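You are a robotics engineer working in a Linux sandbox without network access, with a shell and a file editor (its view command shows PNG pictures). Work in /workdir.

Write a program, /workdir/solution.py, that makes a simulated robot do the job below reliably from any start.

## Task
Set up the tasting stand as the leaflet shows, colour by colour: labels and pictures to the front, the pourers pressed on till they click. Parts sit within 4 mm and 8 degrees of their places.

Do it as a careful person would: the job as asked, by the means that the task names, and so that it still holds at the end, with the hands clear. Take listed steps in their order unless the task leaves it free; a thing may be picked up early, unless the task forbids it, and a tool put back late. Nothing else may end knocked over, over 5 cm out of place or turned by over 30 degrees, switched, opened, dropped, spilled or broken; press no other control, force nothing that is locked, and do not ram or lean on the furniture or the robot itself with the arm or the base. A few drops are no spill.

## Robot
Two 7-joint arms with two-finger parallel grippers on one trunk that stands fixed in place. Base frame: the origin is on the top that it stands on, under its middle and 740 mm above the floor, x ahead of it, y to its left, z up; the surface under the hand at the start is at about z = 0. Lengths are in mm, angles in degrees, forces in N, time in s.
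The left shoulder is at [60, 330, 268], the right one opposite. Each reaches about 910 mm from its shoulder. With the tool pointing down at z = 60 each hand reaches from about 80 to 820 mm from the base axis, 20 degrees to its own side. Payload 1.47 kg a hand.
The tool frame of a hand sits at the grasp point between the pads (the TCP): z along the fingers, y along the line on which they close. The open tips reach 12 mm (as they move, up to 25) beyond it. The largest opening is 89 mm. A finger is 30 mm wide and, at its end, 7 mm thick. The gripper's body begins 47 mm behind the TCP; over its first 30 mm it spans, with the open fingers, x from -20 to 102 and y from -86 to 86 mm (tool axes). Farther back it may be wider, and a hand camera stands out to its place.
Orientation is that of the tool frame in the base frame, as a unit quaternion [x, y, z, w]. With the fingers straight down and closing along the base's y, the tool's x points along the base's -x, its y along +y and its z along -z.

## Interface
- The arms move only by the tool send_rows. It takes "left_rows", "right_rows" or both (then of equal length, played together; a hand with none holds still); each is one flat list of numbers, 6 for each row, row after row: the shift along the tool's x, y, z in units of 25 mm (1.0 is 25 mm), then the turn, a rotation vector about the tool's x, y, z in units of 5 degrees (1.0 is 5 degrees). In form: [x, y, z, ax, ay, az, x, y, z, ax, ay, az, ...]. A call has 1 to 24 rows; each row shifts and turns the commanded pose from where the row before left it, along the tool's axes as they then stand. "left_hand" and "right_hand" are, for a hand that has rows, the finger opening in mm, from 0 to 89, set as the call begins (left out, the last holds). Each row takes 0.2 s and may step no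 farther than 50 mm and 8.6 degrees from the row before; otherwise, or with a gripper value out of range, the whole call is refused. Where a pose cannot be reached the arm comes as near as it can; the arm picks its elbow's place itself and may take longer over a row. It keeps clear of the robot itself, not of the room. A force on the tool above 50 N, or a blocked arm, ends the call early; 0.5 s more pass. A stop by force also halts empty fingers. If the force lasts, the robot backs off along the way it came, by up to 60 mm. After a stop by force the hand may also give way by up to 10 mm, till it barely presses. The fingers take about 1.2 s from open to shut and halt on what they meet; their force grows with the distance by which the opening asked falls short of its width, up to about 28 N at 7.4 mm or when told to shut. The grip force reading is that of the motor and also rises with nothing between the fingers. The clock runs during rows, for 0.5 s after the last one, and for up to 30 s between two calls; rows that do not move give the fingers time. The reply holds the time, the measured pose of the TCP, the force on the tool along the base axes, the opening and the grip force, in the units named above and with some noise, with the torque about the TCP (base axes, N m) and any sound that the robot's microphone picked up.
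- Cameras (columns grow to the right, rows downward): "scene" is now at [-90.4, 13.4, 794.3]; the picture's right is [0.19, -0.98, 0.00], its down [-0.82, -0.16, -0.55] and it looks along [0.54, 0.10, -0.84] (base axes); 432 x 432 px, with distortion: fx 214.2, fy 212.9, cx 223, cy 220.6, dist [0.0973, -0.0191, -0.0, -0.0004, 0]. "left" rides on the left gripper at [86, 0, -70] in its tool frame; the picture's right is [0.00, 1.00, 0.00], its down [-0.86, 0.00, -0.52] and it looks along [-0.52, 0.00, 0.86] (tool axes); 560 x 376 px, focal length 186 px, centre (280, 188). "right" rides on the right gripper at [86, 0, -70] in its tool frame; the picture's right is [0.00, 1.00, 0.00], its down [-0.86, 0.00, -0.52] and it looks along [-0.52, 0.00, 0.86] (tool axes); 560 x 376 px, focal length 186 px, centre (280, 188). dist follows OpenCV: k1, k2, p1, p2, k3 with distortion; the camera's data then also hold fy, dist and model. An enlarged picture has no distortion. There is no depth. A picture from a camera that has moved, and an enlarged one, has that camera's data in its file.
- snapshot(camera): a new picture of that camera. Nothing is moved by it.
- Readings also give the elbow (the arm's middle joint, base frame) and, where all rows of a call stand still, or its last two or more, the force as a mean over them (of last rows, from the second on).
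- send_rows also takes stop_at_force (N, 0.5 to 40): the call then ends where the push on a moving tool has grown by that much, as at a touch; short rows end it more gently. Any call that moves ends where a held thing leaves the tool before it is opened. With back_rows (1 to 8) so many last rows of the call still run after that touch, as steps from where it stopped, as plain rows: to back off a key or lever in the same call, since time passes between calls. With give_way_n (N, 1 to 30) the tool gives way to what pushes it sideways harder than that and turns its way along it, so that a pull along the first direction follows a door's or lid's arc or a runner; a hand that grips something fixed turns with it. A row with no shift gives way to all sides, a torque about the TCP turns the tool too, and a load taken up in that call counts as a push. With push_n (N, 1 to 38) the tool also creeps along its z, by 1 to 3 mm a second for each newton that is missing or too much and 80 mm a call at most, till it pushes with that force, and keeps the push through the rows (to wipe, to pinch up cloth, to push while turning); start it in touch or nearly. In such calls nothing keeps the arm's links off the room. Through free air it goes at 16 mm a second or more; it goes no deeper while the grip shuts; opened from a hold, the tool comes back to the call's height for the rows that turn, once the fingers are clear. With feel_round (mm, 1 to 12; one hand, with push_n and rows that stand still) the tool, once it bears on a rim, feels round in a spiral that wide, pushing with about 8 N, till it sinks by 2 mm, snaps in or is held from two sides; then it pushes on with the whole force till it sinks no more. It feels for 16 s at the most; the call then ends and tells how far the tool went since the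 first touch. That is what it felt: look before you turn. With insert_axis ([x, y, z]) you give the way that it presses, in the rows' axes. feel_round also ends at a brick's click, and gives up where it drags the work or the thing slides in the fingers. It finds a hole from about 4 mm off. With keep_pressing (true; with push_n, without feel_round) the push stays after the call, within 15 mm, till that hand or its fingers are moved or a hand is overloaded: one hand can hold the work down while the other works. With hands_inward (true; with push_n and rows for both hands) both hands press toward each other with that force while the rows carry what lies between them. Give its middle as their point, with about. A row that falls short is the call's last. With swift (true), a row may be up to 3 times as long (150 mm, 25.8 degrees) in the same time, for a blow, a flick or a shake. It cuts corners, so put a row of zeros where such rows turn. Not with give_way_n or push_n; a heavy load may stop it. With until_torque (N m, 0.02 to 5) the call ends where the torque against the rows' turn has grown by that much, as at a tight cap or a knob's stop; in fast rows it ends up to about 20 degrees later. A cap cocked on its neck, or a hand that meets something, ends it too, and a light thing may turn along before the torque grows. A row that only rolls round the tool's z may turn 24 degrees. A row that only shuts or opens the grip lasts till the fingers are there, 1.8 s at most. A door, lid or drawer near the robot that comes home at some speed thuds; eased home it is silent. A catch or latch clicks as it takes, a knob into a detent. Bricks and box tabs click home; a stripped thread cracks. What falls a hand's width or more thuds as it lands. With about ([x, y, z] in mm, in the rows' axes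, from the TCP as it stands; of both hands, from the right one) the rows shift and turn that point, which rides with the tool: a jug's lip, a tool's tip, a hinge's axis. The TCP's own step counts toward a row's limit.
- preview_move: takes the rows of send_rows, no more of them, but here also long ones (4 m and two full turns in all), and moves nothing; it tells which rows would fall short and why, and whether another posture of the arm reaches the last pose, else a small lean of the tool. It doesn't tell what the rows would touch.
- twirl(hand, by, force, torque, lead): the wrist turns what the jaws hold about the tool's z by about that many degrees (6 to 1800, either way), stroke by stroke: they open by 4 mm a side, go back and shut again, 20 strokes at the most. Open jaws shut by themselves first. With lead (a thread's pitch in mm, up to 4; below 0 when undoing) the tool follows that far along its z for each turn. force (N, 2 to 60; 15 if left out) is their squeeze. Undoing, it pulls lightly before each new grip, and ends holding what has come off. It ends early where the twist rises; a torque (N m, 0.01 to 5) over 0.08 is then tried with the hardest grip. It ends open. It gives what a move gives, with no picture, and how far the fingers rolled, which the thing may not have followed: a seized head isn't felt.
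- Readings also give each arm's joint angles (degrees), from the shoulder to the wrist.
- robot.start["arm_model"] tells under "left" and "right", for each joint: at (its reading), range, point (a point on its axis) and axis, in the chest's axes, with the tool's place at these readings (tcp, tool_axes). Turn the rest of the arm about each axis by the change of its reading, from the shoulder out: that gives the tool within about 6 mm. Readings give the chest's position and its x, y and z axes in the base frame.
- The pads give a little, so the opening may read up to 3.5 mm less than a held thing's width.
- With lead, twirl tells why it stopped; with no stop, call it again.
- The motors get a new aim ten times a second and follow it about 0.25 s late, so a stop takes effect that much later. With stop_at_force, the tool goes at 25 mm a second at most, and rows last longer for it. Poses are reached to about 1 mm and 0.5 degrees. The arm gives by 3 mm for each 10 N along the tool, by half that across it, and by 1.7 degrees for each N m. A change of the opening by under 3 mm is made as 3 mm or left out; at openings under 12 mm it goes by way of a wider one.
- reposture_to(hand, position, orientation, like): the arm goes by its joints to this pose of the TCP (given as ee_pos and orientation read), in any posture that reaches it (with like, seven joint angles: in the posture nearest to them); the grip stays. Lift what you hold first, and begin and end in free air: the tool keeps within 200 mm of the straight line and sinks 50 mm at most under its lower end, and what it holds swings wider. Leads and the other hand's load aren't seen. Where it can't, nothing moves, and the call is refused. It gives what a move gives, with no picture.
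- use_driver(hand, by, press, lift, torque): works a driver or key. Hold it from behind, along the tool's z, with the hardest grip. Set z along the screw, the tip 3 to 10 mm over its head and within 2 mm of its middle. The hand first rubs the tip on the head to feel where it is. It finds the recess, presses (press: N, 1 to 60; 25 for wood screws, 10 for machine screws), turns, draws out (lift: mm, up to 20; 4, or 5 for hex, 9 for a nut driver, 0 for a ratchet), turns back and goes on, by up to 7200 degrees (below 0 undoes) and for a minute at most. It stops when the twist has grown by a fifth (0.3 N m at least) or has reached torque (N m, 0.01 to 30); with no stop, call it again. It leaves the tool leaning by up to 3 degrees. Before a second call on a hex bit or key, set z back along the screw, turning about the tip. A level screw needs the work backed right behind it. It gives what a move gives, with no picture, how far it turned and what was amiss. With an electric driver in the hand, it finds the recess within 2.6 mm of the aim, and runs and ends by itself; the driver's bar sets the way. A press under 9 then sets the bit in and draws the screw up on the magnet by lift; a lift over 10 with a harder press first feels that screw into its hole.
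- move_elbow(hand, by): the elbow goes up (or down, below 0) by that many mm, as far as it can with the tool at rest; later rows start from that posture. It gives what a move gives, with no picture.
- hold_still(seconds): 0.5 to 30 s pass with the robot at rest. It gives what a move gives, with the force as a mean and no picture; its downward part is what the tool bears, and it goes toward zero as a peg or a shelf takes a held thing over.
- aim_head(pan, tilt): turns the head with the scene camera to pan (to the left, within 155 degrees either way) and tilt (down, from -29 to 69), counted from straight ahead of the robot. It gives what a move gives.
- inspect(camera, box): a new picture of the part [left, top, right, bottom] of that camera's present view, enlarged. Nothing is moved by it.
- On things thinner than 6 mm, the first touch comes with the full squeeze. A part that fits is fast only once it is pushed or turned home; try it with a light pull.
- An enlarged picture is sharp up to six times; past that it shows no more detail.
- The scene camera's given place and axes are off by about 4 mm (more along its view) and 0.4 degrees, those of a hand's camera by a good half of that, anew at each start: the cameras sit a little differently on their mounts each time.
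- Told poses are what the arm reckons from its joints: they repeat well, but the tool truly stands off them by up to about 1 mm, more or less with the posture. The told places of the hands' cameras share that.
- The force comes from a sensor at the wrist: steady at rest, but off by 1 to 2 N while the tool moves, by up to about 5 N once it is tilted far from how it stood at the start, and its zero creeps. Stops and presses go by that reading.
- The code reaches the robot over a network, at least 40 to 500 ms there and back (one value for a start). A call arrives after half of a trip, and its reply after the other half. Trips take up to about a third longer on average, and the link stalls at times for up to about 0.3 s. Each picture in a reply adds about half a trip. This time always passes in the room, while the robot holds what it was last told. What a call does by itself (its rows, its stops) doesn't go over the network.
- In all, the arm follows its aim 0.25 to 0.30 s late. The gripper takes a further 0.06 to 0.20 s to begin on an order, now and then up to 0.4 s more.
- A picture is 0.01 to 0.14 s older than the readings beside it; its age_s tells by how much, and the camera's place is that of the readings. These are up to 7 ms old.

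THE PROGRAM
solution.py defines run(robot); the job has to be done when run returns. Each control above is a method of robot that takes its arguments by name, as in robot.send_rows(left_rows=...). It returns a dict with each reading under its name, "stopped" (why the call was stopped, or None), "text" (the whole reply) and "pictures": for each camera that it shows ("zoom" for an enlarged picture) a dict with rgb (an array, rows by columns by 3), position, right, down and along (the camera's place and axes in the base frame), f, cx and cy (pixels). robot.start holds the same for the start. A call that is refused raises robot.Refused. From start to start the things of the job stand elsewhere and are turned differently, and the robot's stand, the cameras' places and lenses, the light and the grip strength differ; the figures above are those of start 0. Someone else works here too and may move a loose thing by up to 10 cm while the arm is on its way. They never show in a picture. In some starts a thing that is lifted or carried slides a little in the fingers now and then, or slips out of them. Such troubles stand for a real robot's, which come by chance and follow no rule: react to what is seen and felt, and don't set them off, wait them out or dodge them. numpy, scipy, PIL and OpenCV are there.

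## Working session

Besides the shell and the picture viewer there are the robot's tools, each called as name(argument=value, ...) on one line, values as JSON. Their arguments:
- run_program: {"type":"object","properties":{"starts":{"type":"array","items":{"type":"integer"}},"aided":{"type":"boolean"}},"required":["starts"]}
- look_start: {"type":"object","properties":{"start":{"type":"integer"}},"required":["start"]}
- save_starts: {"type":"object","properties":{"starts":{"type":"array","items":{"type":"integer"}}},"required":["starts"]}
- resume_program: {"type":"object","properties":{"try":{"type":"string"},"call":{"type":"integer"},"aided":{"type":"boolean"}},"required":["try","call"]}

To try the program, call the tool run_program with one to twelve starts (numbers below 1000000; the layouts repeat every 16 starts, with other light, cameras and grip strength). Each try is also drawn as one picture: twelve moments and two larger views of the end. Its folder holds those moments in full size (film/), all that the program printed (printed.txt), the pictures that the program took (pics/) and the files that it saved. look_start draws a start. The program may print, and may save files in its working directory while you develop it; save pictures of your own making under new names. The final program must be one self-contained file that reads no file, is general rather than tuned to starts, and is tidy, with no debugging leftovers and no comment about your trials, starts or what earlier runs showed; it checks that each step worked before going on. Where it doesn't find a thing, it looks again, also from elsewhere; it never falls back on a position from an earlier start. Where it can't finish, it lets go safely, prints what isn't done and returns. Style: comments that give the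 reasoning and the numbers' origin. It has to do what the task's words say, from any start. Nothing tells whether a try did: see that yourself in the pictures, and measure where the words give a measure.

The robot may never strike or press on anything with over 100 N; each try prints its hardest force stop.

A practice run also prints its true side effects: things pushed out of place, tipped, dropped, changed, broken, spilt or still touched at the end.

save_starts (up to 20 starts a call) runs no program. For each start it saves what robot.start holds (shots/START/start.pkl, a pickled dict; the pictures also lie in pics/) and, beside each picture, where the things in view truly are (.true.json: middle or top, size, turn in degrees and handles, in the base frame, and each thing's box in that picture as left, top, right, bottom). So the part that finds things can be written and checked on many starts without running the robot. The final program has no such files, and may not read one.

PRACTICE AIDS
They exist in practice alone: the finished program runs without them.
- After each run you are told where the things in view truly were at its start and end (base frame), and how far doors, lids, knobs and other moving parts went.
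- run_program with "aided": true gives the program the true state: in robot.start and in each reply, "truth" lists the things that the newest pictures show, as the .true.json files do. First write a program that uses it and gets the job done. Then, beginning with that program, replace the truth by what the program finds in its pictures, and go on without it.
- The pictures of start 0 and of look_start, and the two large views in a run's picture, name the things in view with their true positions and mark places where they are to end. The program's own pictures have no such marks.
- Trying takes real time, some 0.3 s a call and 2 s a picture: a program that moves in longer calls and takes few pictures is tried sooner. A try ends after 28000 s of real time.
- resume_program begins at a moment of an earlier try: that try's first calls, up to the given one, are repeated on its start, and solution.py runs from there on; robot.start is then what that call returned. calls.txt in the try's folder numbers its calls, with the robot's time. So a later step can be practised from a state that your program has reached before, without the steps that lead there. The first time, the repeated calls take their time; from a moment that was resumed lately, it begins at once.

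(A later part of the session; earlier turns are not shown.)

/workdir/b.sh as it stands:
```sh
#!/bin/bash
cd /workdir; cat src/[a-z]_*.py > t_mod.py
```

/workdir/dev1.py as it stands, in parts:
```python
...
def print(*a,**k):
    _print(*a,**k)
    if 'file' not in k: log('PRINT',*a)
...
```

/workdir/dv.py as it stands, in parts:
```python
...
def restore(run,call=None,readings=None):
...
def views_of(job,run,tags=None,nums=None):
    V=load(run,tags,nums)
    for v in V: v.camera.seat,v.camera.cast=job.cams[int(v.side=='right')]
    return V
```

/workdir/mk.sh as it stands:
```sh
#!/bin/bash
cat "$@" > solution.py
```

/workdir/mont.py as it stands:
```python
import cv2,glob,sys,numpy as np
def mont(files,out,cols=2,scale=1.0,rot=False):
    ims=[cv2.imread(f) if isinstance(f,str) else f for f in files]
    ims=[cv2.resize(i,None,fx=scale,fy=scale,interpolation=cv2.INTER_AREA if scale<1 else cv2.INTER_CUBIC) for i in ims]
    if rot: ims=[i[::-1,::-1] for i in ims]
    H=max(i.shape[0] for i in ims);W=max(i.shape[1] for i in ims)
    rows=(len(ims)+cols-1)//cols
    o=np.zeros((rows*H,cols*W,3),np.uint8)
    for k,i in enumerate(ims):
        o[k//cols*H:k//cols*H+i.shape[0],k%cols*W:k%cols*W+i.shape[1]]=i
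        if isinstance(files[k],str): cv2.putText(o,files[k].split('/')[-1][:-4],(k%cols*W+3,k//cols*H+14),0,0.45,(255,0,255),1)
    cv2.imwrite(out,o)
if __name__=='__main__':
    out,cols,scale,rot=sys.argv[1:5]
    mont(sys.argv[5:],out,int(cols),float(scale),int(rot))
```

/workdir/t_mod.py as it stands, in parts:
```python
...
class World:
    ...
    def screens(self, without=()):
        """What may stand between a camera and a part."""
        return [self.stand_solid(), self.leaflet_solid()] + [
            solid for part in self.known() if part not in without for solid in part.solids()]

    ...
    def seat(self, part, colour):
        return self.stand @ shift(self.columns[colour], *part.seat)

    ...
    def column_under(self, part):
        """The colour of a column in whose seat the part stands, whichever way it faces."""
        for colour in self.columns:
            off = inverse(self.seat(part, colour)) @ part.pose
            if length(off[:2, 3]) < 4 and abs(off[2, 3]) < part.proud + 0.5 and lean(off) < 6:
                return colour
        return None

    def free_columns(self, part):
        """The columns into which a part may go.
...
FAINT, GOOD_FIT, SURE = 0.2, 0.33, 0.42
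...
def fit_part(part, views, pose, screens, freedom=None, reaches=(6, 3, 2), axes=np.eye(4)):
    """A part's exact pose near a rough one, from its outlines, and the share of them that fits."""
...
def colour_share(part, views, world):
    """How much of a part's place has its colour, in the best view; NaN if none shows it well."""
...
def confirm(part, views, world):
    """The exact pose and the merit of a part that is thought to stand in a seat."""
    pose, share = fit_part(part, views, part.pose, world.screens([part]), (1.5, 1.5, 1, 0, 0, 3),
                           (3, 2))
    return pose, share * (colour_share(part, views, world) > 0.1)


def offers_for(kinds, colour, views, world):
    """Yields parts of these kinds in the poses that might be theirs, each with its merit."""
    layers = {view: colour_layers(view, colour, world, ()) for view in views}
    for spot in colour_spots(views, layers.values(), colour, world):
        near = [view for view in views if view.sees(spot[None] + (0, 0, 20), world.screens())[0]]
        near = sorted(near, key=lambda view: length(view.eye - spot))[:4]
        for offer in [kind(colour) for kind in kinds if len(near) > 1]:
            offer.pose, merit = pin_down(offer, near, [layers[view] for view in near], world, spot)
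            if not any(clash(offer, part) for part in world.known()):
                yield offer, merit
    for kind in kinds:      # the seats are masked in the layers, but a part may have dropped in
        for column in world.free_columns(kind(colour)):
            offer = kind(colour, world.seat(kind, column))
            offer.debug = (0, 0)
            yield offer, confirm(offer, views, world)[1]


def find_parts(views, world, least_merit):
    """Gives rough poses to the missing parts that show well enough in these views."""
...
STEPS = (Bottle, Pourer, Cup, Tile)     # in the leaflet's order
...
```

```bash
cd /workdir; cat src/j_job.py; cat dev0.py dev1.py; cat dv.py rs.py
```

```text
# ------------------------------------------------------------------------------ the job

STEPS = (Bottle, Pourer, Cup, Tile)     # in the leaflet's order
MOST_ATTEMPTS = 10      # for one part; a lying one takes up to three if all goes well


class Job:
    def __init__(self, robot):
        self.world = World()
        self.world.parts = [kind("black" if kind is Pourer else colour)
                            for kind in STEPS for colour in COLOURS]
        self.body = Body(robot, self.world)
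        self.lookout = Lookout(self.body)

    def plan(self, part, to_seat):
        """The next transfer for a part (None if no hand gets at it), and whether it seats it.

        A detour over a bare spot is taken if it is cheaper with what then remains to do:
        seating a part that stands costs about 2, standing one up from a good place about 4.
        """
        body, best, seats_it, total = self.body, None, False, BUDGET + 6
        # The front of a lying part isn't known for sure, but a round one has none.
        if to_seat and (part.upright or not part.symmetry):
            goals = self.world.seat(part, self.world.free_columns(part)[0]) @ ALL_ROUND
            goals = goals[:1] if part.symmetry else goals
            if plan := plan_transfer(body, part, goals, np.zeros(len(goals))):
                best, seats_it, total = plan, True, plan.cost
        for planner, remains in ((plan_standing_up, 2), (plan_laying_out, 6)):
            if best and (part.upright or part.laid_out):    # no second detour
                break
            if total - remains > 1 and (plan := planner(body, part, min(total - remains, BUDGET))):
                best, seats_it, total = plan, False, plan.cost + remains
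        return best, seats_it

    def settle_in(self, part):
        """Counts a part as seated if it already stands in its seat the right way round."""
        colour = self.world.column_under(part)
        turn = wrap(heading(part.pose[:, 0]) - heading(self.world.stand[:, 0]))
        if colour not in self.world.free_columns(part) or (part.symmetry and abs(turn) > 8):
            return False
        if isinstance(part, Pourer) and not part.clicked:
            press_home(self.body, part)
            if not part.clicked:
                raise Setback(f"the {part} has not clicked")
        part.column = colour
        return True

    def advance(self, part, to_seat):
        """Takes a part once: into its seat if it can, else to where it is easier to take."""
        # The camera of the hand that will take it shares that arm's errors.
        plan, _ = self.plan(part, to_seat)
        views = self.lookout.study(part, plan.arm if plan else self.body.working)
        if self.settle_in(part):
            return
        plan, seats_it = self.plan(part, to_seat)
        part.hemmed_in = plan is None
        if part.hemmed_in:
            raise Setback(f"no hand can get at the {part}")
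        handling = Handling(self.lookout, part, plan)
        try:
            handling.take(views)
            if seats_it:
                handling.set_in(self.world.free_columns(part)[0])
            else:
                handling.set_down(plan.goal)
                part.laid_out = not part.upright
        except Setback:
            part.bad_picks.append(handling.origin @ plan.grasp)
            handling.back_out()
            raise
        self.settle_in(part)

    def in_the_way(self, part):
        """A loose part that has to be set aside before this one can be seated, or None."""
        world = self.world
        others = [other for other in world.loose() if other.attempts < MOST_ATTEMPTS
                  and other.failures <= part.failures + 1]
        # What lies on the stand or against it blocks a seat, or is walled in as the stand fills.
        for other in others:
            outline = np.concatenate(other.pieces(0))
            gap = distance([world.stand_solid()], outline).min()
            if gap < (2 if other.upright else 25):
                return other
        near = [other for other in others
                if other is not part and length(other.middle - part.middle) < 110]
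        if part.hemmed_in and near:
            part.hemmed_in = False
            return min(near, key=lambda other: length(other.middle - part.middle))
        return None

    def attempt(self, part):
        """Brings a part one move nearer to its seat, or clears the way for that."""
        world, lookout = self.world, self.lookout
        moved = part
        try:
            if world.unsure:
                world.unsure = False
                lookout.take_stock(lookout.look_round(world.stand[:3, 3]))
            lookout.search(part)
            moved = self.in_the_way(part) or part
            self.advance(moved, to_seat=moved is part)
        except Setback as setback:
            print(setback)
            moved.failures += 1
        moved.attempts += 1

    def next_part(self):
        """The part whose turn it is. Within a step, those that stand go first and make room."""
        waiting = [part for part in self.world.parts if not part.column
                   and part.attempts < MOST_ATTEMPTS and self.world.free_columns(part)]
        return min(waiting, default=None, key=lambda part: (
            STEPS.index(type(part)), part.failures, part.pose is None or not part.upright))

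    def work(self):
        self.lookout.find_surroundings()
        self.lookout.survey()
        while part := self.next_part():
            self.attempt(part)
            if type(self.next_part()) is not type(part):    # a step is done: check it
                self.lookout.inspect()


def run(robot):
    job = Job(robot)
    for stage in (job.work, job.body.withdraw):
        try:
            stage()
        except Setback as setback:
            print(setback)
    undone = [str(part) for part in job.world.parts if not part.column]
    print("Not done: " + ", ".join(undone) if undone else "The tasting stand is set up.")

import pickle, os, time
def xyy(T): return [round(float(x),1) for x in (T[0,3],T[1,3],bearing(T[1,0],T[0,0]))]
TRUTH={}; TAG=['']; NV=[0]
LOG=open('log.txt','w')
def log(*a): print(*a,file=LOG,flush=True)
_call=Link.call; NC=[0]
def call(self,control,**a):
    try: r=_call(self,control,**a)
    except Setback as e: log('REFUSED',e,a.get('hand'),np.round(a.get('like',0))); raise
    NC[0]+=1
    for t in (r.get('truth') or []):
        k=t['name']
        if 'pourer' in k and 'board' not in k:
            same=[n for n in TRUTH if n.startswith('black pourer') and length(np.array(TRUTH[n]['centre'])-t['centre'])<8]
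            k=same[0] if same else k+str(len(TRUTH))
        TRUTH[k]=t
    if control in('send_rows','reposture_to'):
        h=a.get('hand') or ('left' if 'left_rows' in a else 'right')
        log(NC[0],round(r['clock'],1),control,h,r[h+'_ee_pos'],'F',r[h+'_force'],'w',r[h+'_grip_width'],r[h+'_finger_force'],np.round(r[h+'_joint angles']).astype(int).tolist(),
            ('dq %.0f'%(dq:=np.abs(np.array(a['like'])-r[h+'_joint angles']).max())+(' STRAY %s'%np.round(a['like']) if dq>20 else '')) if 'like' in a else {k:v for k,v in a.items() if 'rows' not in k},r['stopped'] or '')
    return r
Link.call=call
_vi=View.__init__
os.makedirs('views',exist_ok=True)
def vi(self,camera,picture):
    _vi(self,camera,picture); NV[0]+=1; self.number=NV[0]
    rd={k:v for k,v in camera.arm.link.readings.items() if k not in('pictures','arm_model','truth')}
    pickle.dump(dict(side=camera.arm.side,picture={**picture,'rgb':cv2.imencode('.png',picture['rgb'])[1]},readings=rd,tag=TAG[0],truth=dict(TRUTH),seat=camera.seat,cast=camera.cast,call=NC[0]),open('views/%03d.pkl'%NV[0],'wb'))
    log('view',NV[0],TAG[0])
View.__init__=vi
def true_part(t):
    n=t['name']; cls={'bottle':Bottle,'cup':Cup,'pourer':Pourer,'tile':Tile}.get(n.split()[-1])
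    if cls: return cls(n.split()[0],shift(*t['centre'])@spin('z',t['yaw'])@spin('y',t.get('tilt',0) or 0)@shift(z=-cls.height/2))
def flat(t): return shift(*t['centre'][:2])@spin('z',t['yaw'])
def truth_near(p):
    c=[t for t in NOW if t['name'].startswith(p.colour) and t['name'].endswith(p.kind)]
    t=min(c,key=lambda t:length(p.middle-t['centre'])) if c else None
    return None if t and p.kind=='pourer' and length(p.middle-t['centre'])>40 else t
NOW=[]
np.set_printoptions(suppress=True)
_call1=Link.call
def call1(self,control,**a):
    r=_call1(self,control,**a)
    if r.get('truth'): NOW[:]=r['truth']
    for l in r.get('text','').split('\n'):
        if l.startswith('heard'): log('   >>',l[:200],'Fz',max(r['left_force'][2],r['right_force'][2]))
    return r
Link.call=call1
_slide=Arm.slide
def slide(self,goal,*a,**k):
    r=_slide(self,goal,*a,**k); log('      off',(self.tool[:3,3]-goal[:3,3]).round(1)); return r
Arm.slide=slide
_print=print
def print(*a,**k):
    _print(*a,**k)
    if 'file' not in k: log('PRINT',*a)
def vs(p):
    t=truth_near(p) if p.pose is not None else None
    return 'err %s tilt %d/%d yaw %.0f/%.0f'%((p.middle-t['centre']).round(1),lean(p.pose),t['tilt'],xyy(p.pose)[2],t['yaw']) if t else ''
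def wrapm(cls,name,before=None,after=None):
    f=getattr(cls,name)
    def g(self,*a,**k):
        old=TAG[0]; TAG[0]=name+' '+' '.join(str(x) for x in (*a,getattr(self,'part',0)) if isinstance(x,Part))
        if before: before(self,*a)
        try: r=f(self,*a,**k)
        finally: TAG[0]=old
        if after: after(self,r,*a)
        return r
    setattr(cls,name,g)
def state(job):
    w=job.world
    return dict(readings={k:v for k,v in job.body.link.readings.items() if k not in('pictures','arm_model','truth')},world={k:v for k,v in w.__dict__.items() if k!='parts'},parts=[(type(p).__name__,p.__dict__) for p in w.parts],cams=[(c.seat,c.cast) for c in job.body.cameras.values()],working=job.body.working and job.body.working.side)
def save_state(job,*a): pickle.dump(state(job),open('views/state%04d.pk'%NC[0],'wb'))
def plan_str(part,plan):
    g=plan.grasp; return '%s cost %.1f w %d open %d tilt %.0f tcp %s goal %s lean %d'%(plan.arm.side,plan.cost,plan.width,plan.opening,180-lean(g),g[:3,3].round(),plan.goal[:3,3].round(),lean(plan.goal))
for n in('find_surroundings','look_over_table','look_round','calibrate','glance','inspect'): wrapm(Lookout,n)
wrapm(Lookout,'take_stock',save_state,lambda j,r,v:log('stock: missing',[str(p) for p in j.world.parts if p.pose is None]))
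wrapm(Job,'advance',lambda j,p:(save_state(j),log('=== advance',p,'call',NC[0],'view',NV[0]+1,'cpu %d'%time.process_time())))
wrapm(Lookout,'study',None,lambda j,r,p,a:log('  studied',vs(p)))
wrapm(Handling,'take',lambda h,v:(save_state(h),log('  plan',plan_str(h.part,h.plan))))
wrapm(Handling,'look_in_hand',None,lambda h,r:log('  held',vs(h.part)))
wrapm(Handling,'set_in',None,lambda h,r,c:log('  set',vs(h.part)))
wrapm(Handling,'back_out',lambda h:log('BACK OUT'))
wrapm(Lookout,'survey',None,lambda j,r:(save_state(j),log('found',[round(float(p.debug[0]),2) if p.pose is not None else None for p in j.world.parts])))
import pickle,time,json,glob,numpy as np,cv2
from t_mod import *
from mont import mont
class FakeRobot: pass
def start_views(s):
    r=FakeRobot(); r.start=pickle.load(open(f'shots/{s}/start.pkl','rb')); L=Link(r); V=[]
    for side in ('left','right'):
        c=Camera(Arm(L,side)); v=View(c,r.start['pictures'][side]); c.learn_cast([v]); V.append(v)
    return V
def xyy(T): return [round(float(x),1) for x in (T[0,3],T[1,3],bearing(T[1,0],T[0,0]))]
def draw(im,v,solid,col):
    C=corners(solid)
    for i in range(8):
        for j in range(i):
            if bin(i^j).count('1')==1:
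                P=np.linspace(C[i],C[j],40); ok=carry(inverse(v.pose),P)[:,2]>15; u=v.pixels(P)
                if ok.sum()>1: cv2.polylines(im,[np.int32(u[ok]*8)],False,col,1,cv2.LINE_AA,3)
def load(run,tags=None,nums=None):
    V=[]; cams={}
    for f in sorted(glob.glob(f'runs/{run}/views/*.pkl')):
        n=int(f[-7:-4])
        if nums is not None and n not in nums: continue
        d=pickle.load(open(f,'rb'))
        if tags and not any(t in d['tag'] for t in tags): continue
        r=FakeRobot(); r.start=d['readings']; arm=Arm(Link(r),d['side'])
        c=cams.setdefault(d['side'],Camera(arm)); c.arm=arm; c.cast=d['cast']; c.seat=d['seat']
        v=View(c,{**d['picture'],'rgb':cv2.imdecode(d['picture']['rgb'],1)}); v.tag=d['tag']; v.truth=d['truth']; v.number=n; v.side=d['side']; v.arm=arm; V.append(v)
    return V
def true_part(t):
    n=t['name']; cls={'bottle':Bottle,'cup':Cup,'pourer':Pourer,'tile':Tile}.get(n.split()[-1])
    if cls: return cls(n.split()[0],shift(*t['centre'])@spin('z',t['yaw'])@spin('y',t.get('tilt',0) or 0)@shift(z=-cls.height/2))
def flat(t): return shift(*t['centre'][:2])@spin('z',t['yaw'])
def bgr(v): return v.rgb[...,::-1].copy()
RUNS={2:'011_start2',**{s:f'012_start{s}' for s in (0,3,5,6,9,10,15)}}
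def recast(V):
    for side in('left','right'):
        W=[v for v in V if v.side==side]
        if W:
            W[0].camera.learn_cast([v for v in W if v.tag in('survey','room','stand')] or W)
            for v in W: v.maps.clear()
PAL={'yellow':(0,255,255),'orange':(0,100,255),'green':(0,255,0),'blue':(255,160,0),'oak':(30,60,110),'pine':(150,190,210),'grey':(128,128,128),'navy':(160,0,0)}
def classes(v):
    im=sum(v.shows(k)[...,None]*np.array(c) for k,c in PAL.items()); b=v.shows('black')[...,None]
    return (im*(1-0.6*b)+0.6*b*np.array([255,0,255])).astype(np.uint8)
def calibrated(s,tags):
    c=pickle.load(open('cal.pkl','rb'))[s]; V=load(RUNS[s],tags)
    for v in V:
        i=int(v.side=='right'); v.camera.seat=c['seats'][i]; v.camera.cast=c['casts'][i]
    return V,c
def part_of(v):
    x,y=map(float,v.tag.split()[-2:])
    return min((p for p in map(true_part,v.truth.values()) if p),key=lambda p:length(p.middle[:2]-(x,y)))
def rect(v,pose,xr,zr,k=8,g=5):
    x=np.arange(xr[0],xr[1],1/k); z=np.arange(zr[1],zr[0],-1/k); X,Z=np.meshgrid(x,z)
    P=carry(pose,np.stack([X,0*X,Z],-1).reshape(-1,3)); q=v.pixels(P).reshape(*X.shape,2).astype('f4')
    im=cv2.remap(bgr(v),q,None,cv2.INTER_CUBIC); im=(255*(im/255.)**0.75).astype(np.uint8); ov=im.copy()
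    for a in range(-200,200,g):
        c=(0,0,255) if a%(2*g)==0 else (255,200,0)
        cv2.line(ov,(int((a-xr[0])*k),0),(int((a-xr[0])*k),9999),c,1); y=int((zr[1]-a)*k); cv2.line(ov,(0,y),(9999,y),c,1)
        if a%(2*g)==0: cv2.putText(im,str(a),(2,y-2),0,0.4,(0,0,255)); cv2.putText(im,str(a),(int((a-xr[0])*k)+2,12),0,0.4,(0,0,255))
    return cv2.addWeighted(im,0.78,ov,0.22,0)
def facing(v,pose):
    e=carry(inverse(pose),[v.eye])[0]; return pose@spin('z',bearing(e[1],e[0])+90), e
def make_world(c):
    w=World(); w.room,w.stand,w.boards,w.leaflet=c['room'],c['stand'],c['boards'],c['leaflet']; w.surveyed=True
    w.parts=[k(c) for k in (Bottle,Cup,Tile) for c in COLOURS]+[Pourer('black') for _ in range(4)]
    for p,T in zip(w.parts,c.get('parts',[])): p.pose=T
    return w
def all_truth(s): return pickle.load(open(sorted(glob.glob(f'runs/{RUNS[s]}/views/*.pkl'))[-1],'rb'))['truth']
def truth_of(p,T):
    c=[t for t in T.values() if t['name'].startswith(p.colour) and t['name'].endswith(p.kind)]
    return min(c,key=lambda t:length(p.middle-t['centre'])) if c else None
import t_mod
t_mod.log=lambda*a:None
def restore(run,call=None,readings=None):
    fs=sorted(glob.glob(f'runs/{run}/views/state*.pk')); f=fs[0] if call is None else [f for f in fs if int(f[-7:-3])<=call][-1]
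    st=pickle.load(open(f,'rb')); r=FakeRobot(); r.start=st.get('readings') or pickle.load(open(f'runs/{run}/views/019.pkl','rb'))['readings']; job=Job(r)
    job.world.__dict__.update(st['world'])
    job.world.parts=[globals()[k](d['colour']) for k,d in st['parts']]
    for p,(k,d) in zip(job.world.parts,st['parts']): p.__dict__.update(d)
    for c,(seat,cast) in zip(job.body.cameras.values(),st['cams']): c.seat,c.cast=seat,cast
    job.left,job.right=job.body.arms
    job.body.working={'left':job.left,'right':job.right}.get(st['working']); job.cams=st['cams']
    return job
def views_of(job,run,tags=None,nums=None):
    V=load(run,tags,nums)
    for v in V: v.camera.seat,v.camera.cast=job.cams[int(v.side=='right')]
    return V
# usage: rs.py RUN CALL ATTEMPTS [extra.py]  -> solution.py that goes on from a saved state
import sys,base64,os
run,call,n=sys.argv[1],int(sys.argv[2]),int(sys.argv[3])
os.system('./b.sh')
st=base64.b64encode(open(f'runs/{run}/views/state{call:04d}.pk','rb').read()).decode()
src=''.join(open(f).read() for f in('t_mod.py','dev0.py','dev1.py'))+f'''
import base64
def restored(robot):
    st=pickle.loads(base64.b64decode("{st}")); job=Job(robot); NC[0]={call}
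    job.world.__dict__.update(st['world'])
    job.world.parts=[globals()[k](d['colour']) for k,d in st['parts']]
    for p,(k,d) in zip(job.world.parts,st['parts']): p.__dict__.update(d)
    for c,(seat,cast) in zip(job.body.cameras.values(),st['cams']): c.seat,c.cast=seat,cast
    job.left,job.right=job.body.arms
    job.body.working={{'left':job.left,'right':job.right}}.get(st['working'])
    return job
class Enough(Exception): pass
_run=run
def run(robot):
    job=restored(robot); left=[{n}]
    Lookout.find_surroundings=Lookout.survey=lambda self:None
    _attempt=Job.attempt
    def attempt(self,part):
        if not left[0]: raise Enough
        left[0]-=1; _attempt(self,part)
    Job.attempt=attempt
    try: job.work(); job.body.withdraw()
    except Enough: pass
    print('undone',[str(p) for p in job.world.parts if not p.column])
'''+''.join(open(f).read() for f in sys.argv[4:])
open('solution.py','w').write(src)
```

```bash
cd /workdir; export OMP_NUM_THREADS=1; ls runs/025_start0/views/*.pk | tr '\n' ' ' | sed 's#runs/025_start0/views/##g'; grep -n "^view\|===\|PRINT\|stock" runs/025_start0/log.txt | sed -n 85,175p | cut -c1-110
```

```text
state0087.pk state0095.pk state0112.pk state0117.pk state0133.pk state0137.pk state0155.pk state0161.pk state0182.pk state0187.pk state0204.pk state0223.pk state0248.pk state0253.pk state0270.pk state0274.pk state0290.pk state0296.pk state0318.pk state0322.pk state0352.pk state0356.pk state0392.pk state0418.pk state0440.pk state0444.pk state0493.pk state0497.pk state0547.pk state0570.pk state0574.pk state0623.pk state0627.pk state0678.pk state0703.pk state0726.pk state0730.pk state0780.pk state0804.pk state0808.pk state0859.pk state0863.pk state0912.pk state0939.pk state0943.pk state0993.pk state0997.pk state1047.pk state1072.pk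 state1076.pk state1127.pk state1131.pk state1184.pk state1207.pk state1211.pk state1262.pk state1266.pk state1338.pk state1360.pk state1364.pk state1412.pk state1416.pk state1469.pk state1473.pk state1521.pk state1526.pk state1597.pk state1601.pk state1649.pk state1660.pk state1715.pk state1723.pk state1741.pk state1745.pk state1768.pk state1772.pk state1791.pk state1796.pk state1814.pk state1819.pk state1848.pk state1854.pk state1871.pk state1875.pk state1892.pk state1896.pk state1913.pk state1917.pk 458:view 76 inspect 
462:=== advance black pourer call 318 view 77 cpu 97
464:view 77 study black pourer
466:view 78 study black pourer
472:view 79 glance 
474:view 80 take black pourer
485:view 81 set_in black pourer
487:view 82 set_in black pourer
491:view 83 look_in_hand black pourer
514:view 84 set_in black pourer
517:=== advance black pourer call 352 view 85 cpu 100
519:view 85 study black pourer
521:view 86 study black pourer
527:view 87 glance 
529:view 88 take black pourer
542:view 89 set_in black pourer
544:view 90 set_in black pourer
548:view 91 look_in_hand black pourer
555:view 92 look_in_hand black pourer
578:view 93 set_in black pourer
581:=== advance black pourer call 392 view 94 cpu 102
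583:view 94 study black pourer
585:view 95 study black pourer
587:PRINT the black pourer is not where it was
590:view 96 look_round 
592:view 97 look_round 
597:view 98 look_round 
598:stock stand 0.82
600:stock: missing []
601:=== advance black pourer call 418 view 99 cpu 104
603:view 99 study black pourer
605:view 100 study black pourer
607:PRINT the black pourer is not where it was
609:view 101 look_round 
611:view 102 look_round 
613:view 103 look_round 
614:stock stand 0.83
616:stock: missing []
617:=== advance black pourer call 440 view 104 cpu 108
619:view 104 study black pourer
621:view 105 study black pourer
627:view 106 glance 
629:view 107 take black pourer
641:view 108 set_in black pourer
643:view 109 set_in black pourer
647:view 110 look_in_hand black pourer
655:view 111 look_in_hand black pourer
661:view 112 look_in_hand black pourer
667:view 113 set_in black pourer
669:view 114 set_in black pourer
673:view 115 look_in_hand black pourer
680:view 116 look_in_hand black pourer
686:view 117 look_in_hand black pourer
692:view 118 set_in black pourer
694:view 119 set_in black pourer
698:view 120 look_in_hand black pourer
705:view 121 look_in_hand black pourer
711:view 122 look_in_hand black pourer
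723:view 123 look_in_hand black pourer
734:PRINT the black pourer doesn't go into its seat
735:=== advance black pourer call 493 view 124 cpu 111
737:view 124 study black pourer
739:view 125 study black pourer
745:view 126 glance 
747:view 127 take black pourer
760:view 128 set_in black pourer
762:view 129 set_in black pourer
766:view 130 look_in_hand black pourer
773:view 131 look_in_hand black pourer
779:view 132 look_in_hand black pourer
785:view 133 set_in black pourer
787:view 134 set_in black pourer
791:view 135 look_in_hand black pourer
798:view 136 look_in_hand black pourer
804:view 137 look_in_hand black pourer
810:view 138 set_in black pourer
812:view 139 set_in black pourer
816:view 140 look_in_hand black pourer
823:view 141 look_in_hand black pourer
829:view 142 look_in_hand black pourer
841:view 143 look_in_hand black pourer
852:PRINT the black pourer doesn't go into its seat
853:=== advance black pourer call 547 view 144 cpu 114
855:view 144 study black pourer
857:view 145 study black pourer
859:PRINT the black pourer is not where it was
862:view 146 look_round 
864:view 147 look_round 
866:view 148 look_round 
867:stock stand 0.82
869:stock: missing []
```

```bash
cd /workdir; export OMP_NUM_THREADS=1; ./b.sh; cat > /tmp/t1.py <<'E'
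import sys; sys.path.insert(0,'/workdir')
from dv import *
def stats(job,V,label):
    w=job.world
    for kind in STEPS:
        out=[]
        for col in w.columns:
            seated=w.seated(kind,col)
            o=seated or kind('black' if kind is Pourer else col,w.seat(kind,col))
            pose,share=fit_part(o,V,o.pose,w.screens([o]),(1.5,1.5,1,0,0,3),(3,2))
            cs=np.array([colour_share(o,[v],w) for v in V]); cs=cs[cs==cs]
            out.append('%s%.2f/%s'%('*' if seated else ' ',share,'%.2f,%.2f(%d)'%(cs.max(),np.median(cs),len(cs)) if len(cs) else 'nan'))
        print(label,kind.kind.ljust(6),*out)
for run in ('025_start0','025_start9','025_start2','025_start14'):
    job=restore(run); V=views_of(job,run,['look_over_table'],range(0,20))
    stats(job,V,run[4:])
run='025_start0'
for call,nums in((418,(101,102,103)),(392,(96,97,98)),(547,(146,147,148))):
    job=restore(run,call)
    for p in job.world.parts:
        if isinstance(p,Pourer) and not p.column and p.pose is not None and p.pose[2,3]>60: print('unclicked',job.world.column_under(p),list(job.world.columns)); p.pose=None
    stats(job,views_of(job,run,None,nums),call)
E
python /tmp/t1.py
```

```text
start0 bottle  0.44/0.10,0.00(6)  0.45/0.16,0.08(7)  0.47/0.07,0.00(6)  0.39/0.00,0.00(7)
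start0 pourer  0.32/0.07,0.00(5)  0.36/0.06,0.00(7)  0.32/0.11,0.00(6)  0.27/0.12,0.02(6)
start0 cup     0.38/0.63,0.36(8)  0.36/0.62,0.36(8)  0.35/0.49,0.29(7)  0.35/0.60,0.35(7)
start0 tile    0.09/0.00,0.00(6)  0.10/0.06,0.01(9)  0.08/0.00,0.00(9)  0.09/0.00,0.00(8)
start9 bottle  0.40/0.19,0.00(6)  0.43/0.23,0.20(6)  0.37/0.00,0.00(7)  0.33/0.00,0.00(6)
start9 pourer  0.26/0.04,0.00(6)  0.30/0.03,0.00(4)  0.25/0.00,0.00(6)  0.24/0.00,0.00(6)
start9 cup     0.38/0.65,0.46(5)  0.35/0.56,0.40(7)  0.34/0.55,0.33(7)  0.35/0.54,0.36(8)
start9 tile    0.09/0.00,0.00(6)  0.12/0.07,0.01(6)  0.09/0.00,0.00(6)  0.10/0.38,0.00(8)
start2 bottle  0.30/0.09,0.00(8)  0.35/0.23,0.07(8)  0.36/0.00,0.00(7)  0.39/0.18,0.00(5)
start2 pourer  0.30/0.01,0.00(8)  0.33/0.24,0.00(7)  0.34/0.08,0.00(6)  0.28/0.08,0.00(5)
start2 cup     0.39/0.64,0.40(8)  0.36/0.62,0.50(7)  0.35/0.58,0.40(6)  0.33/0.62,0.39(6)
start2 tile    0.08/0.02,0.00(7)  0.12/0.20,0.01(6)  0.08/0.00,0.00(4)  0.07/0.00,0.00(4)
start14 bottle  0.35/0.02,0.00(5)  0.42/0.28,0.03(5)  0.37/0.10,0.02(5)  0.26/0.18,0.00(6)
start14 pourer  0.26/0.07,0.00(5)  0.28/0.00,0.00(6)  0.29/0.01,0.00(5)  0.23/0.04,0.00(5)
start14 cup     0.39/0.53,0.33(5)  0.36/0.65,0.47(4)  0.36/0.65,0.52(6)  0.35/0.71,0.42(8)
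start14 tile    0.08/0.00,0.00(4)  0.11/0.12,0.10(5)  0.07/0.00,0.00(6)  0.09/0.00,0.00(7)
418 bottle *0.73/0.96,0.92(2) *0.68/0.80,0.80(1) *0.69/0.77,0.59(2) *0.69/0.54,0.53(2)
418 pourer  0.30/0.00,0.00(3) *0.76/0.92,0.91(3)  0.72/0.95,0.86(3)  0.26/0.00,0.00(3)
418 cup     0.35/0.35,0.33(2)  0.30/0.45,0.37(2)  0.33/0.59,0.56(2)  0.35/0.58,0.49(3)
418 tile    0.08/0.00,0.00(3)  0.14/0.10,0.08(2)  0.08/0.00,0.00(3)  0.08/0.00,0.00(3)
unclicked green ['yellow', 'orange', 'green', 'blue']
392 bottle *0.72/0.70,0.52(2) *0.69/0.34,0.34(1) *0.70/0.39,0.36(3) *0.73/0.66,0.52(2)
392 pourer  0.27/0.00,0.00(3) *0.75/1.00,0.78(3)  0.74/0.94,0.73(3)  0.34/0.08,0.03(3)
392 cup     0.33/0.55,0.38(3)  0.36/0.59,0.47(3)  0.36/0.58,0.43(3)  0.32/0.50,0.36(3)
392 tile    0.10/0.00,0.00(3)  0.13/0.10,0.04(3)  0.09/0.00,0.00(3)  0.10/0.00,0.00(3)
547 bottle *0.68/nan *0.67/0.48,0.47(2) *0.64/0.63,0.61(2) *0.71/0.97,0.84(3)
547 pourer  0.26/0.00,0.00(2) *0.78/0.87,0.86(3)  0.76/1.00,0.88(3)  0.32/0.00,0.00(3)
547 cup     0.34/0.55,0.29(2)  0.32/0.51,0.39(2)  0.32/0.29,0.24(2)  0.33/0.45,0.43(3)
547 tile    0.07/0.00,0.00(3)  0.11/0.20,0.12(3)  0.06/0.00,0.00(3)  0.05/0.00,0.00(3)
```

```bash
cd /workdir; export OMP_NUM_THREADS=1; cat > /tmp/e.py <<'E'
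import sys; sys.path.insert(0,'/workdir'); from ed import *
sub('e_find','''    for kind in kinds:      # the seats are masked in the layers, but a part may have dropped in
        for column in world.free_columns(kind(colour)):
            offer = kind(colour, world.seat(kind, column))
            offer.debug = (0, 0)
            yield offer, confirm(offer, views, world)[1]
''','''    # The seats are masked in the layers, but a part may have dropped into one. From afar even
    # an empty seat has edges enough for a fair fit, so only what is beyond that counts.
    for kind in kinds:
        for column in world.free_columns(kind(colour)):
            offer = kind(colour, world.seat(kind, column))
            offer.debug = (0, 0)
            yield offer, (confirm(offer, views, world)[1] - GOOD_FIT) / (1 - GOOD_FIT)
''')
E
python /tmp/e.py; ./b.sh; cat > /tmp/t2.py <<'E'
import sys; sys.path.insert(0,'/workdir')
from dv import *
run='025_start0'
for call,nums in((392,(96,97,98)),):
    job=restore(run,call)
    for p in job.world.parts:
        if isinstance(p,Pourer) and not p.column and p.pose is not None and p.pose[2,3]>60: q=p; p.pose=None
    find_parts(views_of(job,run,None,nums),job.world,SURE)
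    print(q.middle,q.debug, job.world.column_under(q))
    print(confirm(q,views_of(job,run,None,(94,95)),job.world)[1])
E
python /tmp/t2.py; ./mk.sh t_mod.py dev0.py dev1.py
```

```text
[477.07783116 101.09064088 152.99999935] (np.float64(0.6181184252420605), 0, 0) green
0.7743211966989204
```

run_program(starts=[0,13,1,3], aided=true)

```text
start 0: the program ran to its end; ended at 1099 s after 758 calls; force stops 0; side effects: none; picture: runs/026_start0/film.png
truly, at the start (base frame, mm): tasting stand middle [419.0, 130.0, 19.0], turned -84.0 degrees; yellow sample bottle middle [661.0, 396.0, 18.0], turned -10.0 degrees; yellow liqueur cup middle [513.0, 414.0, 34.0], turned -30.0 degrees; yellow picture tile middle [218.0, -237.0, 30.0], turned -88.0 degrees; orange sample bottle middle [556.0, 580.0, 18.0], turned 99.0 degrees; orange liqueur cup middle [357.0, 333.0, 34.0], turned 146.0 degrees; orange picture tile middle [284.0, -144.0, 30.0], turned -88.0 degrees; green sample bottle middle [429.0, 333.0, 72.0], turned -125.0 degrees; green liqueur cup middle [422.0, 398.0, 34.0], turned 176.0 degrees; green picture tile middle [214.0, -147.0, 30.0], turned -88.0 degrees; blue sample bottle middle [653.0, 346.0, 18.0], turned -5.0 degrees; blue liqueur cup middle [325.0, 435.0, 34.0], turned 76.0 degrees; blue picture tile middle [287.0, -234.0, 30.0], turned -88.0 degrees; black pourer middle [424.0, -138.0, 36.0], turned -88.0 degrees; black pourer middle [427.0, -228.0, 36.0], turned -88.0 degrees; black pourer middle [354.0, -141.0, 36.0], turned -88.0 degrees
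truly, at the end (base frame, mm): tasting stand middle [420.0, 130.0, 19.0], turned -84.0 degrees; yellow sample bottle middle [463.0, 240.0, 77.0], turned -85.0 degrees; yellow liqueur cup middle [402.0, 234.0, 55.0], turned 5.0 degrees; yellow picture tile middle [345.0, 228.0, 47.0], turned -84.0 degrees; orange sample bottle middle [470.0, 171.0, 77.0], turned -85.0 degrees; orange liqueur cup middle [409.0, 164.0, 55.0], turned -97.0 degrees; orange picture tile middle [352.0, 158.0, 47.0], turned -84.0 degrees; green sample bottle middle [477.0, 100.0, 77.0], turned -83.0 degrees; green liqueur cup middle [417.0, 95.0, 55.0], turned 177.0 degrees; green picture tile middle [360.0, 89.0, 47.0], turned -84.0 degrees; blue sample bottle middle [484.0, 31.0, 77.0], turned -84.0 degrees; blue liqueur cup middle [425.0, 24.0, 55.0], turned -60.0 degrees; blue picture tile middle [367.0, 19.0, 47.0], turned -84.0 degrees; black pourer middle [477.0, 100.0, 153.0], turned -53.0 degrees; black pourer middle [463.0, 240.0, 153.0], turned -75.0 degrees; black pourer middle [484.0, 31.0, 153.0], turned -148.0 degrees
the green bottle was not between the fingers
the green bottle was not between the fingers
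The tasting stand is set up.

start 13: the program ran to its end; ended at 1202 s after 710 calls; force stops 0; side effects: none; picture: runs/026_start13/film.png
truly, at the start (base frame, mm): tasting stand middle [320.0, 105.0, 19.0], turned 103.0 degrees; yellow picture tile middle [218.0, -271.0, 30.0], turned -74.0 degrees; orange sample bottle middle [526.0, 446.0, 18.0], turned -97.0 degrees; orange liqueur cup middle [278.0, 334.0, 34.0], turned -17.0 degrees; orange picture tile middle [261.0, -166.0, 30.0], turned -74.0 degrees; green sample bottle middle [243.0, 473.0, 72.0], turned -50.0 degrees; green liqueur cup middle [386.0, 365.0, 34.0], turned 22.0 degrees; green picture tile middle [194.0, -184.0, 30.0], turned -74.0 degrees; blue sample bottle middle [248.0, 395.0, 72.0], turned 138.0 degrees; blue picture tile middle [286.0, -252.0, 30.0], turned -74.0 degrees; black pourer middle [396.0, -128.0, 36.0], turned -74.0 degrees; black pourer middle [420.0, -215.0, 36.0], turned -74.0 degrees; black pourer middle [329.0, -147.0, 36.0], turned -74.0 degrees; black pourer middle [353.0, -233.0, 36.0], turned -74.0 degrees; leaflet middle [551.0, 60.0, 133.0], turned -81.0 degrees; pourer board middle [312.0, -198.0, 10.0], turned -74.0 degrees
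truly, at the end (base frame, mm): tasting stand middle [320.0, 105.0, 19.0], turned 103.0 degrees; yellow sample bottle middle [291.0, -11.0, 77.0], turned 103.0 degrees; yellow liqueur cup middle [349.0, 2.0, 55.0], turned -59.0 degrees; yellow picture tile middle [406.0, 16.0, 47.0], turned 103.0 degrees; orange sample bottle middle [276.0, 58.0, 77.0], turned 103.0 degrees; orange liqueur cup middle [334.0, 70.0, 55.0], turned 110.0 degrees; orange picture tile middle [391.0, 84.0, 47.0], turned 102.0 degrees; green sample bottle middle [260.0, 127.0, 77.0], turned 103.0 degrees; green liqueur cup middle [319.0, 139.0, 55.0], turned 132.0 degrees; green picture tile middle [375.0, 153.0, 47.0], turned 103.0 degrees; blue sample bottle middle [245.0, 196.0, 77.0], turned 103.0 degrees; blue liqueur cup middle [303.0, 209.0, 55.0], turned 159.0 degrees; blue picture tile middle [360.0, 221.0, 47.0], turned 103.0 degrees; black pourer middle [276.0, 58.0, 153.0], turned 10.0 degrees; black pourer middle [291.0, -11.0, 153.0], turned -42.0 degrees; black pourer middle [245.0, 196.0, 153.0], turned 64.0 degrees
the green tile has been moved
The tasting stand is set up.

start 1: the program ran to its end; ended at 1037 s after 565 calls; force stops 0; side effects: none; picture: runs/026_start1/film.png
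truly, at the start (base frame, mm): tasting stand middle [323.0, -92.0, 19.0], turned -63.0 degrees; yellow sample bottle middle [327.0, 279.0, 72.0], turned -77.0 degrees; yellow liqueur cup middle [253.0, 199.0, 34.0], turned 174.0 degrees; yellow picture tile middle [304.0, -455.0, 30.0], turned -69.0 degrees; orange sample bottle middle [383.0, 416.0, 18.0], turned 102.0 degrees; orange liqueur cup middle [219.0, 117.0, 34.0], turned -98.0 degrees; orange picture tile middle [338.0, -346.0, 30.0], turned -69.0 degrees; green sample bottle middle [354.0, 164.0, 72.0], turned -126.0 degrees; green liqueur cup middle [259.0, 263.0, 34.0], turned -77.0 degrees; green picture tile middle [272.0, -370.0, 30.0], turned -69.0 degrees; blue sample bottle middle [410.0, 235.0, 72.0], turned -177.0 degrees; blue liqueur cup middle [169.0, 245.0, 34.0], turned -167.0 degrees; blue picture tile middle [369.0, -430.0, 30.0], turned -69.0 degrees; black pourer middle [469.0, -296.0, 36.0], turned -69.0 degrees; black pourer middle [500.0, -380.0, 36.0], turned -69.0 degrees; black pourer middle [403.0, -321.0, 36.0], turned -69.0 degrees
truly, at the end (base frame, mm): tasting stand middle [323.0, -91.0, 19.0], turned -63.0 degrees; yellow sample bottle middle [322.0, 27.0, 77.0], turned -59.0 degrees; yellow liqueur cup middle [269.0, -1.0, 55.0], turned -168.0 degrees; yellow picture tile middle [217.0, -27.0, 47.0], turned -63.0 degrees; orange sample bottle middle [355.0, -35.0, 77.0], turned -62.0 degrees; orange liqueur cup middle [302.0, -63.0, 55.0], turned -75.0 degrees; orange picture tile middle [250.0, -89.0, 47.0], turned -62.0 degrees; green sample bottle middle [388.0, -97.0, 77.0], turned -63.0 degrees; green liqueur cup middle [333.0, -126.0, 55.0], turned 47.0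 degrees; green picture tile middle [282.0, -152.0, 47.0], turned -63.0 degrees; blue sample bottle middle [419.0, -161.0, 77.0], turned -63.0 degrees; blue liqueur cup middle [365.0, -188.0, 55.0], turned 74.0 degrees; blue picture tile middle [313.0, -215.0, 47.0], turned -63.0 degrees; black pourer middle [419.0, -161.0, 153.0], turned -107.0 degrees; black pourer middle [322.0, 27.0, 153.0], turned -59.0 degrees; black pourer middle [388.0, -97.0, 153.0], turned 73.0 degrees
The tasting stand is set up.

start 3: the program ran to its end; ended at 1265 s after 741 calls; force stops 0; side effects: none; picture: runs/026_start3/film.png
truly, at the start (base frame, mm): tasting stand middle [336.0, 45.0, 19.0], turned -78.0 degrees; yellow sample bottle middle [356.0, 526.0, 18.0], turned 175.0 degrees; yellow liqueur cup middle [362.0, 361.0, 34.0], turned -147.0 degrees; yellow picture tile middle [216.0, -267.0, 30.0], turned -108.0 degrees; orange sample bottle middle [563.0, 417.0, 72.0], turned 33.0 degrees; orange liqueur cup middle [241.0, 337.0, 18.0], turned 85.0 degrees; orange picture tile middle [311.0, -203.0, 30.0], turned -108.0 degrees; green sample bottle middle [468.0, 304.0, 72.0], turned -91.0 degrees; green liqueur cup middle [396.0, 431.0, 34.0], turned -88.0 degrees; green picture tile middle [245.0, -181.0, 30.0], turned -108.0 degrees; blue sample bottle middle [665.0, 271.0, 18.0], turned 169.0 degrees; blue liqueur cup middle [342.0, 263.0, 34.0], turned 11.0 degrees; blue picture tile middle [283.0, -289.0, 30.0], turned -108.0 degrees; black pourer middle [444.0, -248.0, 36.0], turned -108.0 degrees; black pourer middle [415.0, -333.0, 36.0], turned -108.0 degrees; black pourer middle [398.0, -238.0, 23.0], turned 45.0 degrees
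truly, at the end (base frame, mm): tasting stand middle [336.0, 45.0, 19.0], turned -78.0 degrees; yellow sample bottle middle [367.0, 159.0, 77.0], turned -78.0 degrees; yellow liqueur cup middle [309.0, 146.0, 55.0], turned 104.0 degrees; yellow picture tile middle [252.0, 134.0, 47.0], turned -78.0 degrees; orange sample bottle middle [382.0, 90.0, 77.0], turned -78.0 degrees; orange liqueur cup middle [323.0, 77.0, 55.0], turned -136.0 degrees; orange picture tile middle [266.0, 66.0, 47.0], turned -78.0 degrees; green sample bottle middle [398.0, 21.0, 77.0], turned -78.0 degrees; green liqueur cup middle [338.0, 10.0, 55.0], turned 5.0 degrees; green picture tile middle [281.0, -2.0, 47.0], turned -78.0 degrees; blue sample bottle middle [411.0, -46.0, 77.0], turned -77.0 degrees; blue liqueur cup middle [351.0, -59.0, 55.0], turned 114.0 degrees; blue picture tile middle [295.0, -71.0, 47.0], turned -78.0 degrees; black pourer middle [367.0, 159.0, 153.0], turned 23.0 degrees; black pourer middle [398.0, 21.0, 153.0], turned -72.0 degrees; black pourer middle [411.0, -46.0, 153.0], turned 180.0 degrees
the yellow bottle came down on something
the yellow bottle had to be let go
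the yellow bottle doesn't go into its seat
The tasting stand is set up.
```

```bash
cd /workdir; export OMP_NUM_THREADS=1; python ov.py 026_start0 026_start13 026_start1 026_start3 | grep -v REFUSED | cut -c1-220; cat lg.py
```

```text
## 026_start0
    room [710.7,-515.7,-2.5] guess [707.2,-493.4,-3.3]
    survey stand 0.72 room [721.0,-521.1,-2.1]
    found [0.78,0.73,0.72,0.75,0.7,0.7,0.7,0.68,0.74,0.69,0.73,0.75,0.69,0.69,0.63,0.76]
green bottle call 111 view 20 cpu 77
     studied err [ -0. -11.2 0. ] tilt 0/0 yaw -158/-125
    PRINT the green bottle was not between the fingers
yellow bottle call 150 view 30 cpu 83
     plan left cost 7.6 w 36 open 41 tilt 105 tcp [-29. 0. 13.] goal [395. 601. 18.] lean 90
yellow bottle call 169 view 35 cpu 86
yellow bottle call 190 view 40 cpu 88
    202 277.6 w 54.0 0.0 [-27,2,-8,124,10,55,-102] dq 23 STRAY [ -49. 2. 14. 124. 9. 55. -101.] 
orange bottle call 240 view 52 cpu 92
    256 358.2 w 53.5 0.1 [-8,1,-24,127,14,45,18] dq 20 STRAY [-28. 1. -3. 127. 13. 45. 18.] 
    257 359.5 w 53.5 0.0 [-8,2,-23,127,11,45,2] dq 24 STRAY [-32. 1. 1. 127. 10. 45. 3.] 
blue bottle call 275 view 59 cpu 94
     plan left cost 5.7 w 36 open 48 tilt 120 tcp [-25. 0. 2.] goal [425. 600. 18.] lean 90
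blue bottle call 296 view 64 cpu 98
green bottle call 344 view 76 cpu 101
     studied err [ 0.3 -3. 0.8] tilt 0/0 yaw -111/-127
    PRINT the green bottle was not between the fingers
black pourer call 442 view 102 cpu 110
    felt
green cup call 604 view 143 cpu 126
blue tile call 725 view 181 cpu 145
    PRINT The tasting stand is set up.
  min: -F -30 -29 study 0.35 0.47 hover 0.41 0.53 -short -11.8 -2.2 stand 0.8 0.8 placed 0.56 0.66 inspect 0.63 0.64 neck 0.64 0.64 header 0.059 0.086
## 026_start13
    room [759.6,-428.2,9.3] guess [744.5,-488.1,9.2]
    survey stand 0.79 room [754.1,-430.4,8.9]
    found [0.71,0.63,0.73,0.73,0.75,0.74,0.74,0.73,0.87,0.72,0.75,0.82,0.82,0.64,0.56,0.77]
orange bottle call 182 view 43 cpu 79
orange bottle call 213 view 48 cpu 83
    gone [(0.07,'green tile'),(0.25,'orange bottle'),(0.79,'black pourer')] 3
    PRINT the green tile has been moved
orange bottle call 249 view 54 cpu 88
orange bottle call 274 view 59 cpu 91
yellow cup call 566 view 123 cpu 130
     plan left cost 5.8 w 39 open 57 tilt 60 tcp [-13. 0. 44.] goal [348. 3. 30.] lean 0
blue tile call 673 view 155 cpu 139
    PRINT The tasting stand is set up.
  min: -F -29 -28 study 0.48 0.56 hover 0.64 0.66 stand 0.78 0.78 -short -2.5 -2.1 placed 0.62 0.62 inspect 0.27 0.58 neck 0.57 0.62 header 0.062 0.076
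## 026_start1
    room [830.2,-582.1,13.6] guess [845.5,-596.3,14.2]
    survey stand 0.78 room [837.1,-580.4,13.4]
    found [0.71,0.73,0.71,0.71,0.74,0.73,0.72,0.71,0.72,0.71,0.74,0.76,0.85,0.71,0.5,0.78]
yellow bottle call 91 view 20 cpu 75
    felt
blue tile call 537 view 141 cpu 133
    PRINT The tasting stand is set up.
  min: -F -25 -24 study 0.5 0.54 hover 0.62 0.65 stand 0.75 0.78 -short -19.9 -1.9 placed 0.52 0.65 inspect 0.59 0.62 neck 0.59 0.61 header 0.059 0.085
## 026_start3
    room [695.9,-592.5,-3.1] guess [698.3,-564.0,-3.6]
    survey stand 0.75 room [698.4,-591.8,-3.8]
    found [0.73,0.73,0.69,0.82,0.85,0.75,0.74,0.74,0.68,0.77,0.74,0.7,0.72,0.43,0.58,0.74]
yellow bottle call 182 view 39 cpu 78
     held err [ 0.2 0.1 24.3] tilt 0/2 yaw -78/-78
     held err [-0.2 -0.2 24.1] tilt 0/1 yaw -78/-78
    felt
     held err [-0.7 -0.3 24.6] tilt 0/1 yaw -79/-79
     held err [-0.2 -0. 24.7] tilt 0/0 yaw -78/-78
     held err [-0.6 -0.5 24.5] tilt 0/1 yaw -78/-78
    felt
     held err [-0.2 0.4 24. ] tilt 0/1 yaw -77/-77
     held err [-0.4 0.4 24.4] tilt 0/1 yaw -78/-78
     held err [-0.2 -0.1 24.2] tilt 0/1 yaw -78/-78
    felt
     held err [-0.9 -0.1 23.4] tilt 0/1 yaw -78/-78
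     held err [-1.4 0.1 23.1] tilt 0/0 yaw 91/91
    PRINT the yellow bottle came down on something
    PRINT the yellow bottle had to be let go
    PRINT the yellow bottle doesn't go into its seat
blue bottle call 254 view 60 cpu 82
     plan left cost 6.1 w 36 open 54 tilt 135 tcp [-21. 0. -3.] goal [510. 290. 27.] lean 90
black pourer call 384 view 94 cpu 95
    felt
black pourer call 457 view 111 cpu 103
     plan right cost 7.0 w 28 open 46 tilt 75 tcp [-19. -5. 12.] goal [410. -46. 126.] lean 0
     held err [ 0.9 -0.1 3.3] tilt 1/0 yaw 12/176
     held err [ 0.5 -0.1 2.2] tilt 0/1 yaw 12/176
    felt
blue tile call 713 view 178 cpu 136
    PRINT The tasting stand is set up.
  min: -F -32 -29 study 0.44 0.5 hover 0.52 0.56 stand 0.7 0.7 -short -25.1 -24.6 placed 0.52 0.61 inspect 0.57 0.57 neck 0.6 0.6 header 0.061 0.084
import sys,re
run=sys.argv[1]; pat=sys.argv[2] if len(sys.argv)>2 else None
L=open(f'runs/{run}/log.txt').read().split('\n')
on=pat is None
for l in L:
    if l.startswith('=== ') and pat: on=bool(re.search(pat,l))
    if not on: continue
    if pat is None and (re.match(r'\d+ \d+\.\d ',l) or l.startswith(('view','left_','right_','chest','head pan','clock','prints'))): continue
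    l=re.sub(r'np\.float\d+\(([-\d.e]+)\)',lambda m:'%.2f'%float(m.group(1)),l)
    l=l.replace('reposture_to','rp').replace('send_rows','sr').replace('(left hand): the force on the tool changed by as much as was asked','touch').replace('(right hand): the force on the tool changed by as much as was asked','touch')
    l=re.sub(r'; the commanded.*','',l); l=re.sub(r' +',' ',l).replace(', ',',').replace('-0. ','0 ').replace('-0.]','0]').replace(' 0. ',' 0 ')
    if l.startswith(('left_','right_','chest','head pan','clock')): continue
    print(l[:220])
```

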